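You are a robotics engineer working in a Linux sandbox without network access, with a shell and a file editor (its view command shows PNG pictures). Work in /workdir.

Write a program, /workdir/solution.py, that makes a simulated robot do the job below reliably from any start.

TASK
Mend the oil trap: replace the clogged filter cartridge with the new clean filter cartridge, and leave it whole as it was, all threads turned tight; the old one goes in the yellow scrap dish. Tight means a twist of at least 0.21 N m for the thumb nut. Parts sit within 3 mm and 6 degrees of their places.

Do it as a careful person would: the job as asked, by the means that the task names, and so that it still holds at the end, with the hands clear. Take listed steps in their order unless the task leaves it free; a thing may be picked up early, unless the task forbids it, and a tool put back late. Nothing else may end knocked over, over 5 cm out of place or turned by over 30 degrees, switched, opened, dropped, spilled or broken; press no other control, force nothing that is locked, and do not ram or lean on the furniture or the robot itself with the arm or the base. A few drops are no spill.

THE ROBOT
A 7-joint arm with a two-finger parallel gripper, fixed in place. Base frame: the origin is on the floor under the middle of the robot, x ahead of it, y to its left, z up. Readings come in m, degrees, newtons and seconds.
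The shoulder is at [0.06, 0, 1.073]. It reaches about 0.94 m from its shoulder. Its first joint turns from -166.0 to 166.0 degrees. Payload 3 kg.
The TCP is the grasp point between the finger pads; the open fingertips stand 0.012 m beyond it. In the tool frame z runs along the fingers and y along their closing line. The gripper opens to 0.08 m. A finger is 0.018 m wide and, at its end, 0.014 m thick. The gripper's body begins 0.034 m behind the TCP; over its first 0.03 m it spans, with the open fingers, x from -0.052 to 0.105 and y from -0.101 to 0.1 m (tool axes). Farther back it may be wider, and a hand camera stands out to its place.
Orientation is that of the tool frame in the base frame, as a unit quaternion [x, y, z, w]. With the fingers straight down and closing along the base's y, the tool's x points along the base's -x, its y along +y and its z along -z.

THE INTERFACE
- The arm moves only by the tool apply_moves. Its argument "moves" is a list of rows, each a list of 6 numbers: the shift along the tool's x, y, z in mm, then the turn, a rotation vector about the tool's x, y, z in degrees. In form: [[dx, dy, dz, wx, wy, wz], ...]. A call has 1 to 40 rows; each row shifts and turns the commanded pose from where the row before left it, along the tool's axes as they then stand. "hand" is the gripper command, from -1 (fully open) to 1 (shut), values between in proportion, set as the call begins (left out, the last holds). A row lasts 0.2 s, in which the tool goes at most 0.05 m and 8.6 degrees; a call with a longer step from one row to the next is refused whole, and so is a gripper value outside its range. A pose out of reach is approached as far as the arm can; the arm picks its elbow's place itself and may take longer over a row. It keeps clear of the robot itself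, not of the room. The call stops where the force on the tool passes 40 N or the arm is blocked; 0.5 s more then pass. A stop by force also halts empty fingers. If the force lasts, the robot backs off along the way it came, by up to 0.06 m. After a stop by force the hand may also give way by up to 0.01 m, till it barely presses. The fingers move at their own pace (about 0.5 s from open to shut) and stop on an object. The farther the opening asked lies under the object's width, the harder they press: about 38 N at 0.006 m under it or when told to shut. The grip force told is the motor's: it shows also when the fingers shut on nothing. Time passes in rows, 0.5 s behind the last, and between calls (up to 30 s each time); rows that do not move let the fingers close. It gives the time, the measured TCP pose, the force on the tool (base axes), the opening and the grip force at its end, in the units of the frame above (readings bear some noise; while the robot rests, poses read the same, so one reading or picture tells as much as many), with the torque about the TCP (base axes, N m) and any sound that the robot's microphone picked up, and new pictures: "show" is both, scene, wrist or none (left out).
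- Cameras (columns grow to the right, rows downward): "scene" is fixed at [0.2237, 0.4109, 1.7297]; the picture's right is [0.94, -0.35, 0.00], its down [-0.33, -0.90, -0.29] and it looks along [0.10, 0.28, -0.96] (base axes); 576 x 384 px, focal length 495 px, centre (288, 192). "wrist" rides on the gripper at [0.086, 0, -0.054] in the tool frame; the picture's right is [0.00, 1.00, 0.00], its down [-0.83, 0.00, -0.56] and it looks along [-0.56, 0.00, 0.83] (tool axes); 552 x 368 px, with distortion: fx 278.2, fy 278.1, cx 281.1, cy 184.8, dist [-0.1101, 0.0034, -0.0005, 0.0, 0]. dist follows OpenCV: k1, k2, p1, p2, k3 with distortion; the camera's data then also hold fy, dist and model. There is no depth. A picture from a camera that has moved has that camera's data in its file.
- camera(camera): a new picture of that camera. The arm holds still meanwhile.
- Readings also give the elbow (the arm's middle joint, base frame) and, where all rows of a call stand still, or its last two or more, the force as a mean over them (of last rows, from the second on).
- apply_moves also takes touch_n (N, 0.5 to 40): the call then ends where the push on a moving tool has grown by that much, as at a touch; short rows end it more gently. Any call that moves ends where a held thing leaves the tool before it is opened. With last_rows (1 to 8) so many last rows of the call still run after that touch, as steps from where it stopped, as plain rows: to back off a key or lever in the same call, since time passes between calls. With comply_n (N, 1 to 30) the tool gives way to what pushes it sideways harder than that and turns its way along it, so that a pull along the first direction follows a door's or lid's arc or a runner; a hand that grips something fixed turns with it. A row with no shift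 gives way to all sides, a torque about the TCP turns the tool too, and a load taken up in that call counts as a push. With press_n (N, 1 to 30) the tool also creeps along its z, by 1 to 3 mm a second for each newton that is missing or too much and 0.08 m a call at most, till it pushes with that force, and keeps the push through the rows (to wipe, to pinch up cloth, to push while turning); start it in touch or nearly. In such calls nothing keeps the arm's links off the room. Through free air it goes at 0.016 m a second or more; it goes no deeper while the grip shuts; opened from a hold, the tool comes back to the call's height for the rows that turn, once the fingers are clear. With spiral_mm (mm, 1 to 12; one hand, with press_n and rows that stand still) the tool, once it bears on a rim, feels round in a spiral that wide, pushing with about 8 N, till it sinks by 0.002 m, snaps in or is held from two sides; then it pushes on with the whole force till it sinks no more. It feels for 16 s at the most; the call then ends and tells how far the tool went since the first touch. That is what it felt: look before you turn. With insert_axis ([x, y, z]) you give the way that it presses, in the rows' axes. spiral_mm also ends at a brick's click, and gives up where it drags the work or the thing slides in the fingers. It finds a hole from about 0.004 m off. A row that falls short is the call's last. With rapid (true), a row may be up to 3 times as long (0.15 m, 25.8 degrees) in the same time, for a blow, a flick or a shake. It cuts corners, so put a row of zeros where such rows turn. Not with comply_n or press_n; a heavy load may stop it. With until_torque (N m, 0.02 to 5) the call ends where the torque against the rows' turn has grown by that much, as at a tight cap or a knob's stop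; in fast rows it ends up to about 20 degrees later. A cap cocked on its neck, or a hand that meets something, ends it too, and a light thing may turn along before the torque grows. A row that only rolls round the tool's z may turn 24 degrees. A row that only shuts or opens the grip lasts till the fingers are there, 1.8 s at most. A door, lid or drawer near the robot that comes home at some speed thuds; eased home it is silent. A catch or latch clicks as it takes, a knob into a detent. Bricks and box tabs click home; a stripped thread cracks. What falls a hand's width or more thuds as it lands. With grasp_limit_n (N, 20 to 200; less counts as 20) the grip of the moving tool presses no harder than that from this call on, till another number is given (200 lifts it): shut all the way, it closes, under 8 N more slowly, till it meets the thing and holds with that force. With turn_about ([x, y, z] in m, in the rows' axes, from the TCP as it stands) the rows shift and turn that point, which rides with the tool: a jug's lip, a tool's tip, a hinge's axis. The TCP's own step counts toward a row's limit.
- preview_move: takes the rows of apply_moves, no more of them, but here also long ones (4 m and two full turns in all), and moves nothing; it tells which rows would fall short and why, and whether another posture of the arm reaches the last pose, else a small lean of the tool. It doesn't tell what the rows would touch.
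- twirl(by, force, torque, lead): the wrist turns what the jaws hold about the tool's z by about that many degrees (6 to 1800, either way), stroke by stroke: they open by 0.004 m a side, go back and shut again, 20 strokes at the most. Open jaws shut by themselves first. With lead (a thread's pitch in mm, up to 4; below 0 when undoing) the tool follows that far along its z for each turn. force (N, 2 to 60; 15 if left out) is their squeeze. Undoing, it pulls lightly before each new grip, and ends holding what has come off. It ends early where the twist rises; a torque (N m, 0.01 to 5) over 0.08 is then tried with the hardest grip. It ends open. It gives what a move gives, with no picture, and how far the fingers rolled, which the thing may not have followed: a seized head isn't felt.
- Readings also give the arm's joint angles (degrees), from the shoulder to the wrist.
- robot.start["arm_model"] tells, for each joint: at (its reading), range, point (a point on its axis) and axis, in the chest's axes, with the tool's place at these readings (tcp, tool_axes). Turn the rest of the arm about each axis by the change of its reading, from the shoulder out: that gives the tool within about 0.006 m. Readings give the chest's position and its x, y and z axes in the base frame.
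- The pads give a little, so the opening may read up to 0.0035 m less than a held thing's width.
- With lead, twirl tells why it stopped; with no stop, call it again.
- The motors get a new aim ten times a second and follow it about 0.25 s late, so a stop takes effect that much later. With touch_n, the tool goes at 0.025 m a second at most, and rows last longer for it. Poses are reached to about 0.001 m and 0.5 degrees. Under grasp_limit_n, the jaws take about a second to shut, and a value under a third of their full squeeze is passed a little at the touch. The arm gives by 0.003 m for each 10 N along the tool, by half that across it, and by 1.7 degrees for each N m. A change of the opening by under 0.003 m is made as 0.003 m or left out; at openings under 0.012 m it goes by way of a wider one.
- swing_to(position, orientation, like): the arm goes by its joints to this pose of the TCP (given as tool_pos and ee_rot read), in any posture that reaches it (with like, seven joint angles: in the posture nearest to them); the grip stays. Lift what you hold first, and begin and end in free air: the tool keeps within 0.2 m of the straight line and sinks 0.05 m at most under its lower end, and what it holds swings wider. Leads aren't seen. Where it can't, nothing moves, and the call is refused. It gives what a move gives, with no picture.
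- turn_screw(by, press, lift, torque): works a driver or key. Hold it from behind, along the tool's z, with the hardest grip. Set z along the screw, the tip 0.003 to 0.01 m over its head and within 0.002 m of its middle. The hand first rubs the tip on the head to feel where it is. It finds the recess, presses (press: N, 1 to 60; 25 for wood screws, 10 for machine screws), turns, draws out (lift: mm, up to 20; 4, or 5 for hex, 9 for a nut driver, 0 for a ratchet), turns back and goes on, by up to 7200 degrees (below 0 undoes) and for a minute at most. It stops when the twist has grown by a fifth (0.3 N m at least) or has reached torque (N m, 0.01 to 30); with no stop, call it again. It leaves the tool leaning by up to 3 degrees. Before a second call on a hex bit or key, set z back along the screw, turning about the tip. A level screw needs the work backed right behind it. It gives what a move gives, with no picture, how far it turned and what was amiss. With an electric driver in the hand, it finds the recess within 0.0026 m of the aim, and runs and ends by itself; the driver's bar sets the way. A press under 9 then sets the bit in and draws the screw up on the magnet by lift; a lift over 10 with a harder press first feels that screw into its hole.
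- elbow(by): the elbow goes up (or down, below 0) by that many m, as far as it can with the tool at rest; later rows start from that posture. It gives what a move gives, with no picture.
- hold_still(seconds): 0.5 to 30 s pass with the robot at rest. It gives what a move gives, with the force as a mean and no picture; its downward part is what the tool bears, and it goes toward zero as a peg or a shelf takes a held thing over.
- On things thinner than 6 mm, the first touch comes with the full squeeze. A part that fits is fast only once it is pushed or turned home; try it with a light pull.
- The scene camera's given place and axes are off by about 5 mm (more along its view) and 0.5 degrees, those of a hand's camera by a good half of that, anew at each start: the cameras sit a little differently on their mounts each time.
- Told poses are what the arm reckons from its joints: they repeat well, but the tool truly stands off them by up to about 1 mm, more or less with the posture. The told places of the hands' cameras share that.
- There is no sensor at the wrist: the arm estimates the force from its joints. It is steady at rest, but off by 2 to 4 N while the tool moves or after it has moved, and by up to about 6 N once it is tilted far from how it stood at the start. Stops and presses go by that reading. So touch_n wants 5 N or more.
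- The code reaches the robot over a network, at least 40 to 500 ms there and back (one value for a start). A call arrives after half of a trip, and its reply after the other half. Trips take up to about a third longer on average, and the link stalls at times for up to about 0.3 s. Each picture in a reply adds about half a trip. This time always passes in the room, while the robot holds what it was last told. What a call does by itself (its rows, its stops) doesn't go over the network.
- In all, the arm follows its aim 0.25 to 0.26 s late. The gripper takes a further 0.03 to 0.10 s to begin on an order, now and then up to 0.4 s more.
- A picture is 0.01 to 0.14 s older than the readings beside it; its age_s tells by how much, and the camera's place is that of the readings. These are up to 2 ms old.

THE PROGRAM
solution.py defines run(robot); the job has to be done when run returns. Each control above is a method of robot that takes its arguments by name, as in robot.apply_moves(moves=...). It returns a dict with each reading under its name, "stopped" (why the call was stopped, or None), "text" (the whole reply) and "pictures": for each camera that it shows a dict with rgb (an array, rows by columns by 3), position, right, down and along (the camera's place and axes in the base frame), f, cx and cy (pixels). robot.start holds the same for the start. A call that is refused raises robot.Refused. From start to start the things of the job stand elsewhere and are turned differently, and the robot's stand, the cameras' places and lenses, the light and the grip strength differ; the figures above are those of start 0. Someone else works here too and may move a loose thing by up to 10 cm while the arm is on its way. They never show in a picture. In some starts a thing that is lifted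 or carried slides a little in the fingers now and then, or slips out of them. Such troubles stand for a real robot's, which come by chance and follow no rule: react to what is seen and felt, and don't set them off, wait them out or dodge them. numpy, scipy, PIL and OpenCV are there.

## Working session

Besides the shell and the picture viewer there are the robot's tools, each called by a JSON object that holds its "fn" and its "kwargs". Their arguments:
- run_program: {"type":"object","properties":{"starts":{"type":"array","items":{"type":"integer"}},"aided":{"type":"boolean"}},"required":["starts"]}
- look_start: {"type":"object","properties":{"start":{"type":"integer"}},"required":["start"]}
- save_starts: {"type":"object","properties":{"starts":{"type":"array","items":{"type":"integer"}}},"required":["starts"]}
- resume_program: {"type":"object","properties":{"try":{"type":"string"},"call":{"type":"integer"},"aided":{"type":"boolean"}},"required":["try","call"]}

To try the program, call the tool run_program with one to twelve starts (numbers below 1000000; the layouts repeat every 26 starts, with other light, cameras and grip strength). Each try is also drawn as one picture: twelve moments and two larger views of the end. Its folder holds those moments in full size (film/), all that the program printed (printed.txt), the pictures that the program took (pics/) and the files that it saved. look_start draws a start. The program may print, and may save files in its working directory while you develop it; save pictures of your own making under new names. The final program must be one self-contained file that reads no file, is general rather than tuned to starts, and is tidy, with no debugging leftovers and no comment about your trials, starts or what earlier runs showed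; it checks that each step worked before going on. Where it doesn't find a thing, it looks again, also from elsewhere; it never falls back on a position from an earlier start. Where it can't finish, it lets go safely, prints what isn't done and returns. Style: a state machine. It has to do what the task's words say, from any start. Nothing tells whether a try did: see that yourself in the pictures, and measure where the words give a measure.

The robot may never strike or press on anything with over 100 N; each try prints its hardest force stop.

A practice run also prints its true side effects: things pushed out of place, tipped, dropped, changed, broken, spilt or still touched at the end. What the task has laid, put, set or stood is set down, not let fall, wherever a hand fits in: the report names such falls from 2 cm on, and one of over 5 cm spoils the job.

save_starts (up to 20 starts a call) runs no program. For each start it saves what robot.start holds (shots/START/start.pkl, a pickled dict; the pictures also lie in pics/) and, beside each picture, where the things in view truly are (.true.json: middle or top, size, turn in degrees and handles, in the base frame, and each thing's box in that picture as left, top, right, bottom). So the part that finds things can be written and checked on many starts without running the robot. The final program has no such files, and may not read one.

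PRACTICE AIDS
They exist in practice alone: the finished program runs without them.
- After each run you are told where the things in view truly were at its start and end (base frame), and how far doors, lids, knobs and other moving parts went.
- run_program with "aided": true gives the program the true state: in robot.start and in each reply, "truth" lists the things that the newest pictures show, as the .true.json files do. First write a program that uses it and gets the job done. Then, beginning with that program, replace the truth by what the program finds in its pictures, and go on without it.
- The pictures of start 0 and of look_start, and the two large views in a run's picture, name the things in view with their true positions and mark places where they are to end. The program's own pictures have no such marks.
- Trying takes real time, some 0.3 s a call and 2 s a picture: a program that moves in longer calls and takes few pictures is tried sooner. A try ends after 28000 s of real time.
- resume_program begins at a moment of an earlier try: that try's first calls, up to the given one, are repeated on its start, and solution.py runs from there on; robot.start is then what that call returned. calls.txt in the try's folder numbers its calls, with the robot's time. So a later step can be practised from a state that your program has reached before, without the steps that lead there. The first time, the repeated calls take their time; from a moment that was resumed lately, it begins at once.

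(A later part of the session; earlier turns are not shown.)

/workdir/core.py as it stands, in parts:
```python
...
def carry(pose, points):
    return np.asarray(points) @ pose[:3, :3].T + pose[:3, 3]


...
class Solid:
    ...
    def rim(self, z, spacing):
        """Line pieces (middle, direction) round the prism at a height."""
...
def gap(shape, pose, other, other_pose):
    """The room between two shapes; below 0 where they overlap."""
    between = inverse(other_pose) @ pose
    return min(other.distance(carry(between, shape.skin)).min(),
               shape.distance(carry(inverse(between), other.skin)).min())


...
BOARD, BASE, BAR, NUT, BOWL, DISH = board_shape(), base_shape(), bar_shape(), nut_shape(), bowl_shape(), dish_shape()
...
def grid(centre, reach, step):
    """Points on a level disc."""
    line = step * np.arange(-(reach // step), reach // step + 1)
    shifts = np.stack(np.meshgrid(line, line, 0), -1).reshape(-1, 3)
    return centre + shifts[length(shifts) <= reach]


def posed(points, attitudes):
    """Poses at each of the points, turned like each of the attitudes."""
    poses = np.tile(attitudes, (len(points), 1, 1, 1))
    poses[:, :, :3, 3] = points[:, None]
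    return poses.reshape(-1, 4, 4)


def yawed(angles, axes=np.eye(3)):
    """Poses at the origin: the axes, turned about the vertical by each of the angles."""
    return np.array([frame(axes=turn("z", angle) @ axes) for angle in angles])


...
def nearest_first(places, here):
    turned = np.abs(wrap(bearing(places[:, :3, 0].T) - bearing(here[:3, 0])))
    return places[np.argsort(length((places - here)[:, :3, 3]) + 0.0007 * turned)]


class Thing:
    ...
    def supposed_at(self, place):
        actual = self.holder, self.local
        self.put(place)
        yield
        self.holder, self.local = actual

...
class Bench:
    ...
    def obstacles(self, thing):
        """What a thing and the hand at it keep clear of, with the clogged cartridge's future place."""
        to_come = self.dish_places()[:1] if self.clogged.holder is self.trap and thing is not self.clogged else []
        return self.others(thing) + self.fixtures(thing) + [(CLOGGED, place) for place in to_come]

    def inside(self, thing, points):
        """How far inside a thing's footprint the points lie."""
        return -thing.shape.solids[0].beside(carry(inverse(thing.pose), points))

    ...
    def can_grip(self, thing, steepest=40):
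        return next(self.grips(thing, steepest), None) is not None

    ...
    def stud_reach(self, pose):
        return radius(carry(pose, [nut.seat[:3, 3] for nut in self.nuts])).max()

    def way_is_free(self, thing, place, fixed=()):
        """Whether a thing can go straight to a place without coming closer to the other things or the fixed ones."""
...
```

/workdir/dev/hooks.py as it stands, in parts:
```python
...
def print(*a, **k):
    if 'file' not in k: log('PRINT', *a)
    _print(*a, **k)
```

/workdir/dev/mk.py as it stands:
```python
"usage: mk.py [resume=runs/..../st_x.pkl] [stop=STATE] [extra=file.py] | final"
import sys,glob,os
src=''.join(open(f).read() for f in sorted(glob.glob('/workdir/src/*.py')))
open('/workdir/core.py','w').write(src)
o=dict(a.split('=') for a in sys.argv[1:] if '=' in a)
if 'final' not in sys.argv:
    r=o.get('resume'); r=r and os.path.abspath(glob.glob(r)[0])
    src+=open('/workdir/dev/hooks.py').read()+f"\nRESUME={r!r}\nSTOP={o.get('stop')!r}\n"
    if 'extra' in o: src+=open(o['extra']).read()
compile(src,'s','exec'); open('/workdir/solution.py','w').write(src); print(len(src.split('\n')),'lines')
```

View /tmp/a.png

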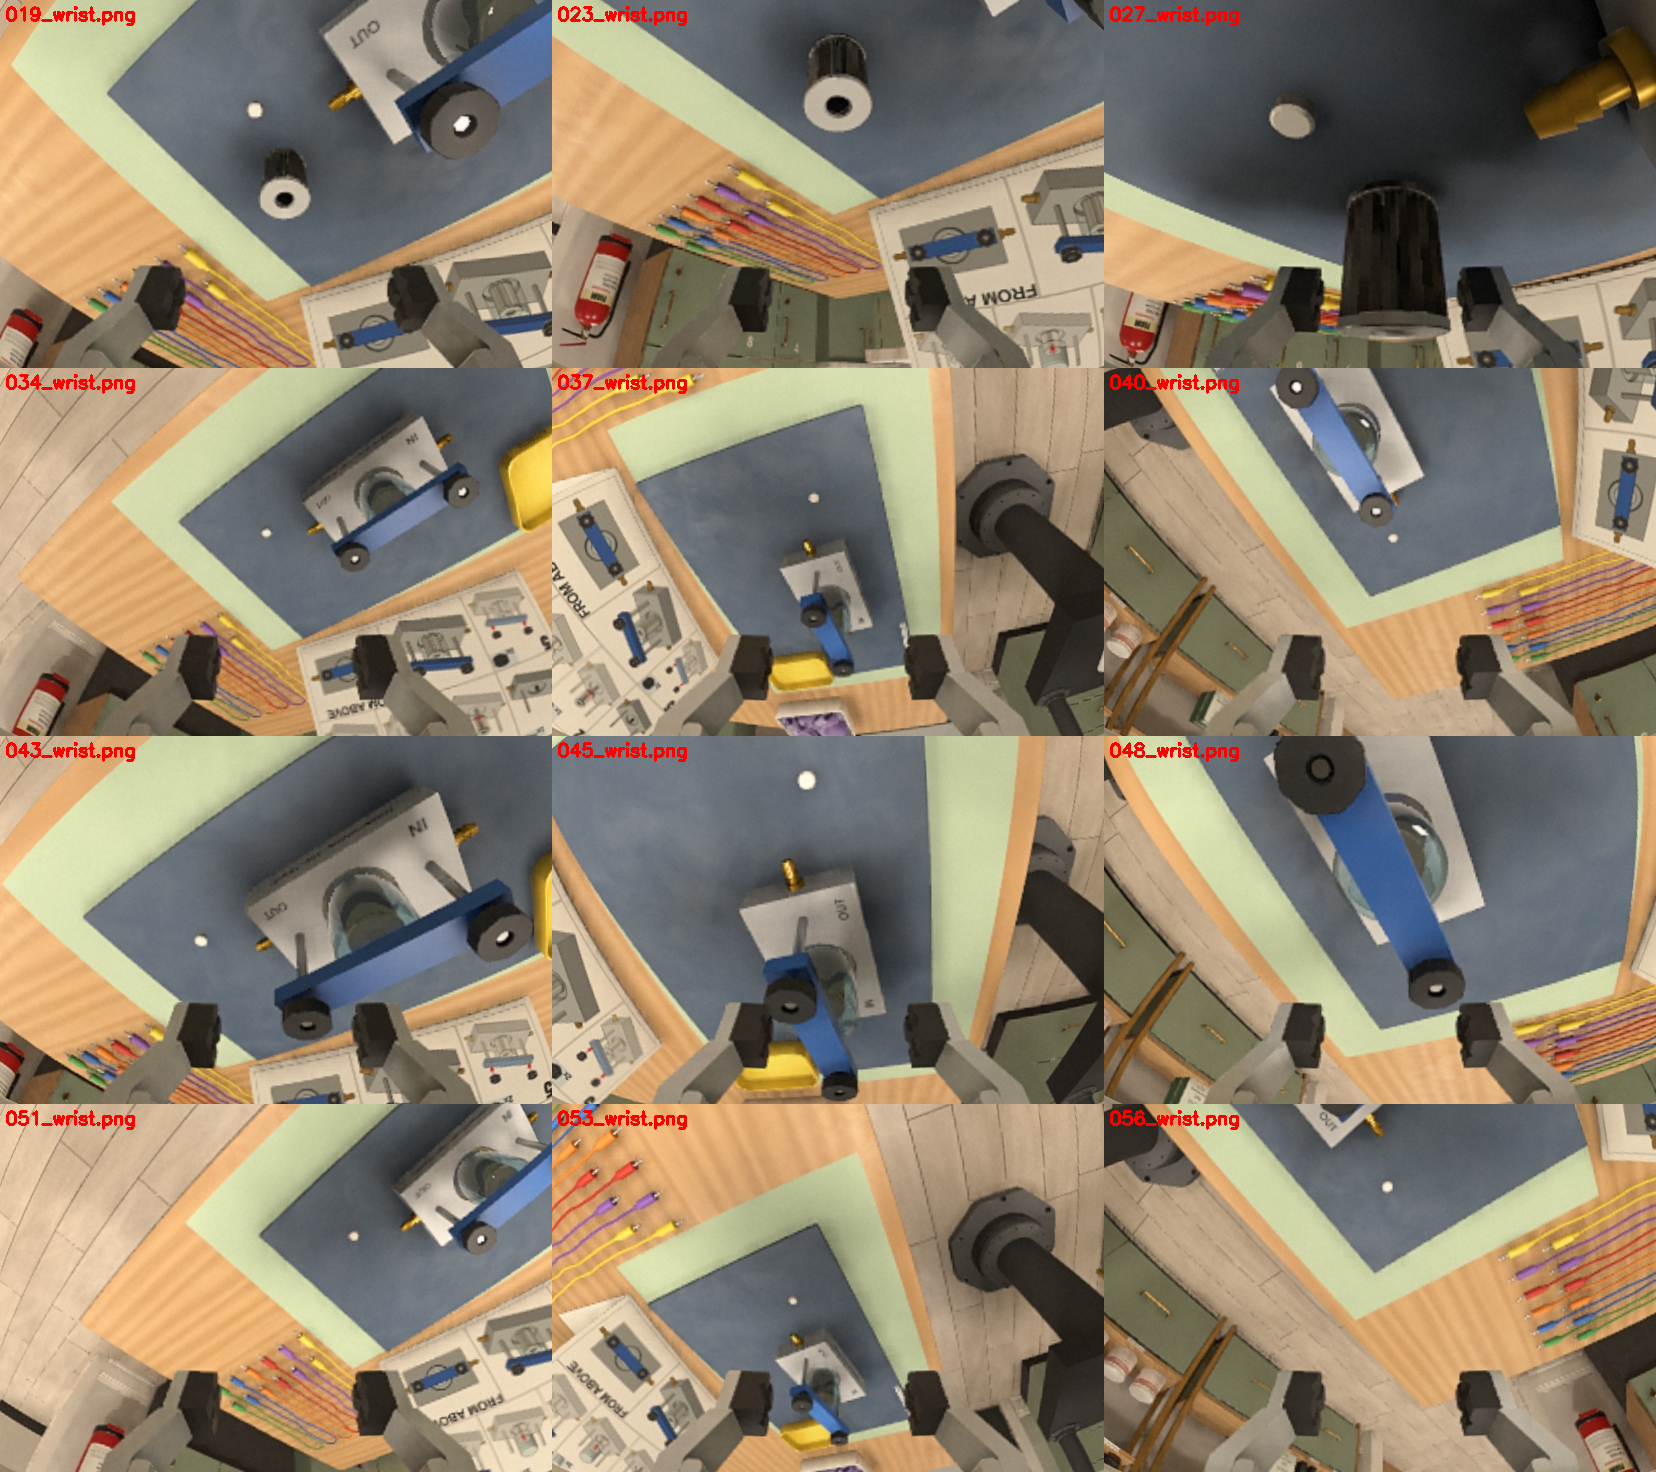

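```bash
cd /workdir && python3 dev/mk.py stop=UNDO_NUTS
```

```text
2541 lines
```

{"fn": "run_program", "kwargs": {"starts": [579,581], "aided": true}}

```text
start 579: the program ran to its end; ended at 74 s after 28 calls; force stops 0; side effects: none; picture: runs/100_start579/film.png
truly, at the start (base frame, m): oil trap base middle [0.365, 0.655, 0.787], turned 5.0 degrees; clean filter cartridge middle [0.527, 0.696, 0.753], turned 139.0 degrees; trap bowl middle [0.365, 0.655, 0.788], turned 5.0 degrees; clamp bar middle [0.365, 0.655, 0.827], turned 5.0 degrees; thumb nut middle [0.309, 0.65, 0.84], turned 5.0 degrees; thumb nut middle [0.421, 0.66, 0.84], turned 5.0 degrees; clogged filter cartridge middle [0.365, 0.655, 0.78], turned 5.0 degrees; yellow scrap dish top [0.16, 0.773, 0.732], turned 3.0 degrees
truly, at the end (base frame, m): oil trap base middle [0.365, 0.655, 0.787], turned 5.0 degrees; clean filter cartridge middle [0.214, 0.658, 0.753], turned 120.0 degrees; trap bowl middle [0.365, 0.655, 0.788], turned 5.0 degrees; clamp bar middle [0.365, 0.655, 0.827], turned 5.0 degrees; thumb nut middle [0.309, 0.65, 0.84], turned 5.0 degrees; thumb nut middle [0.421, 0.66, 0.84], turned 5.0 degrees; clogged filter cartridge middle [0.365, 0.655, 0.78], turned 5.0 degrees; yellow scrap dish top [0.16, 0.773, 0.732], turned 3.0 degrees; scrap dish middle [0.16, 0.773, 0.74], turned 3.0 degrees; parts board middle [0.354, 0.701, 0.727], turned 3.0 degrees; purple face towel middle [-0.076, 0.8, 0.743], its own corners [[-0.154, 0.728, 0.728], [0.003, 0.722, 0.739], [-0.005, 0.864, 0.753], [-0.132, 0.816, 0.763]], 29% lying open; white towel dish middle [-0.075, 0.8, 0.74], turned 0.0 degrees; oil trap leaflet middle [0.428, 1.005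, 0.853], turned -7.0 degrees
calls 28 sim 73s real 73s cpu 18s

start 581: the program ran to its end; ended at 51 s after 20 calls; force stops 0; side effects: none; picture: runs/100_start581/film.png
truly, at the start (base frame, m): oil trap base middle [0.464, 0.682, 0.787], turned -9.0 degrees; clean filter cartridge middle [0.532, 0.589, 0.753], turned -91.0 degrees; trap bowl middle [0.464, 0.682, 0.788], turned -9.0 degrees; clamp bar middle [0.464, 0.682, 0.827], turned -9.0 degrees; thumb nut middle [0.408, 0.692, 0.84], turned -9.0 degrees; thumb nut middle [0.519, 0.673, 0.84], turned -9.0 degrees; clogged filter cartridge middle [0.464, 0.682, 0.78], turned -9.0 degrees; yellow scrap dish top [0.256, 0.648, 0.732], turned -10.0 degrees
truly, at the end (base frame, m): oil trap base middle [0.464, 0.682, 0.787], turned -9.0 degrees; clean filter cartridge middle [0.532, 0.589, 0.753], turned -91.0 degrees; trap bowl middle [0.464, 0.682, 0.788], turned -9.0 degrees; clamp bar middle [0.464, 0.682, 0.827], turned -9.0 degrees; thumb nut middle [0.408, 0.692, 0.84], turned -9.0 degrees; thumb nut middle [0.519, 0.673, 0.84], turned -9.0 degrees; clogged filter cartridge middle [0.464, 0.682, 0.78], turned -9.0 degrees; yellow scrap dish top [0.256, 0.648, 0.732], turned -10.0 degrees; parts board middle [0.407, 0.655, 0.727], turned -3.0 degrees; scrap dish middle [0.256, 0.648, 0.74], turned -10.0 degrees; oil trap leaflet middle [0.378, 0.96, 0.853], turned 3.0 degrees; yellow toner plug middle [0.734, 0.692, 0.726], turned -180.0 degrees; yellow toner plug middle [0.755, 0.752, 0.726], turned -180.0 degrees; purple toner plug middle [0.777, 0.692, 0.726], turned -180.0 degrees; purple toner plug middle [0.798, 0.752, 0.726], turned -180.0 degrees
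Trying to bring the trap within reach: a thumb nut is still out of reach.
Trying to bring the trap within reach: a thumb nut is still out of reach.
Trying to bring the trap within reach: a thumb nut is still out of reach.
Trying to bring the trap within reach: a thumb nut is still out of reach.
Trying to bring the trap within reach: a thumb nut is still out of reach.
Trying to bring the trap within reach: a thumb nut is still out of reach.
Trying to bring the trap within reach: a thumb nut is still out of reach.
Trying to bring the trap within reach: a thumb nut is still out of reach.
Not done: bring the trap within reach; take off the thumb nuts; take off the clamp bar; take off the bowl; put the clogged cartridge in the scrap dish; fit the clean cartridge; gather the fallen parts; fit the bowl; fit the clamp bar; screw on the thumb nuts; tighten the thumb nuts; put the trap back; put the board back; check the work.
calls 20 sim 51s real 50s cpu 22s
```

```bash
cd /workdir && W=200 dev/lg 100_start579 11 30 all; cat > /tmp/q.py <<'E'
import sys; sys.path.insert(0,"/workdir/dev"); from r import *
import collections
print(sorted(glob.glob('/workdir/runs/100_start581/st_*'))[:6])
J=st('100_start581','*BRING_TRAP_NEAR'); b=J.bench
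here, footprint = b.trap.pose, BASE.solids[0].rim(0, 0.02)[0]
print(b.stud_reach(here), b.board.pose, b.trap.pose, b.clean.pose, b.dish.pose)
C=collections.Counter()
for place in nearest_first(posed(grid(here[:3, 3], 0.16, 0.01), yawed(range(-24, 25, 8), here[:3, :3])), here):
    if not b.stud_reach(place) < 0.78: C['reach']+=1; continue
    if not b.inside(b.board, carry(place, footprint)).min() > 0.003: C['board']+=1; continue
    g=[gap(BASE, place, *o) for o in b.obstacles(b.trap)]
    if min(g)<=0.02: C['gap',int(np.argmin(g))]+=1; continue
    if not b.way_is_free(b.trap,place): C['way']+=1; continue
    with b.trap.supposed_at(place):
        C[b.can_grip(b.clean)]+=1
print(C)
E
python3 /tmp/q.py
```

```text
[11 31] spot oil trap 0.91 [0.39, 0.91] err [ 0.7 -2.2 -1.1] dyaw 0.0
[11 31] calibrate True [-1.79, -1.72, -1.52, -0.2, 0.05, -0.02] err [ 0.1 0.2 -0.5] dyaw 0.2
[11 31] ===== READY_CARTRIDGE
[12 38] . apply 24 [ 75.8 -45.6 9.8 0.1 0.1 184.1] {} -> [504.2 662.8 889.8] F [-1.9, -1.4, -0.8] w 0.08
[13 38] spot clean cartridge 1.27 [1.27] err [ 0.1 0. -0. ]
[14 40] . apply 1 [0. 0. 0. 0. 0. 0.] {'hand': -0.3, gl: 200} -> [504.4 662.6 889.8] F [-1.8, -0.9, -0.8] w 0.0519
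[15 42] . apply 4 [-38.4 0.8 12.6 1. -20.1 4.8] {} -> [527.2 695.8 882.3] F [1.0, -3.5, 0.4] w 0.0519
[16 42] spot clean cartridge 1.33 [1.33] err [ 0.1 0.1 -0. ]
[17 43] . apply 1 [-0.1 0.2 0. -0.1 0. 0.1] {} -> [527.1 695.7 882. ] F [0.5, -3.0, 0.2] w 0.0519
[18 49] . apply 24 [ 38.6 0.3 106.4 -0.1 0. 0.1] {'touch_n': 11} -> [527.4 695.4 768.5] F [1.8, -4.0, 0.5] w 0.0519
[20 52] . apply 1 [0. 0. 0. 0. 0. 0.] {'hand': 1.0, gl: 25} -> [527.5 695.7 769.2] F [0.9, -3.2, -0.4] w 0.0378
[20 52] clasp clean cartridge w 0.0378 err [ 0.7 -0.1 0. ] tool-err [-0.3 -0.6 0.1] local [13.9 0.1 38.8]
[21 55] . apply 7 [ 18.8 -6.4 -147.3 -0. 0. 0. ] {} -> [489.8 638.6 901.1] F [-0.3, -3.4, 1.2] w 0.0378
[22 60] . apply 11 [174.5 200.5 -72.5 6.8 -0.1 18. ] {} -> [214.4 658.9 909.8] F [0.9, -2.2, 0.1] w 0.0378
[23 60] see_held clean cartridge None [1.06, 1.07, 1.07] err [ 0.9 -0.2 -0.2] tilt 1.0/1 tool-err [-0.6 -0.6 0.4] local [13.7 1.3 38.6]
[24 61] . apply 1 [-0.2 -0.5 0.1 0.3 0.9 -0.1] {} -> [214.2 658.8 909.5] F [0.5, -3.0, 1.0] w 0.0378
[25 70] . apply 39 [ 49. 1.1 141.2 0.1 -0.1 0.1] {'touch_n': 7} -> [214.6 658. 769.4] F [0.5, -4.5, 1.3] w 0.0378 ["stopped in row 37: the force on the tool changed by as much as was asked; the comman
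[25 70] lower clean cartridge above 0.4 err [-0.1 0.7 0.4] tilt 0.2/1 tool-err [-0.4 0.7 -0.3] local [13.7 1.3 38.6]
[26 71] . apply 1 [0. 0. 0. 0. 0. 0.] {'hand': -0.3, gl: 200} -> [214.6 658.1 769.4] F [0.7, -4.4, 1.3] w 0.0519
[27 73] . apply 7 [ -37. -0.8 -107. 0. 0. -0. ] {} -> [214. 657.8 882.8] F [-0.1, -2.4, -0.2] w 0.0519
[28 73] spot clean cartridge 1.29 [1.29] err [-0.6 -0.3 0. ]
[28 73] let_go clean cartridge err [-0.6 -0.3 0. ]
[28 73] ===== BRING_TRAP_NEAR
[28 73] PRINT calls 28 sim 73s real 73s cpu 18s
['/workdir/runs/100_start581/st_000_SURVEY.pkl', '/workdir/runs/100_start581/st_002_CALIBRATE.pkl', '/workdir/runs/100_start581/st_011_BRING_TRAP_NEAR.pkl', '/workdir/runs/100_start581/st_011_READY_CARTRIDGE.pkl', '/workdir/runs/100_start581/st_011_RECOVER.pkl', '/workdir/runs/100_start581/st_012_BRING_TRAP_NEAR.pkl']
0.8139118080270649 [[ 1.    0.06  0.    0.41]
 [-0.06  1.    0.    0.65]
 [-0.   -0.    1.    0.73]
 [ 0.    0.    0.    1.  ]] [[ 0.98  0.17  0.    0.46]
 [-0.17  0.98  0.    0.68]
 [ 0.    0.    1.    0.73]
 [ 0.    0.    0.    1.  ]] [[ 1.    0.   -0.    0.53]
 [-0.    1.    0.    0.59]
 [ 0.   -0.    1.    0.73]
 [ 0.    0.    0.    1.  ]] [[ 0.98  0.17  0.    0.26]
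 [-0.17  0.98 -0.    0.65]
 [-0.    0.    1.    0.73]
 [ 0.    0.    0.    1.  ]]
Counter({'reach': 3665, ('gap', 0): 709, ('gap', 1): 645, 'board': 369, ('gap', 4): 190, 'way': 1})
```

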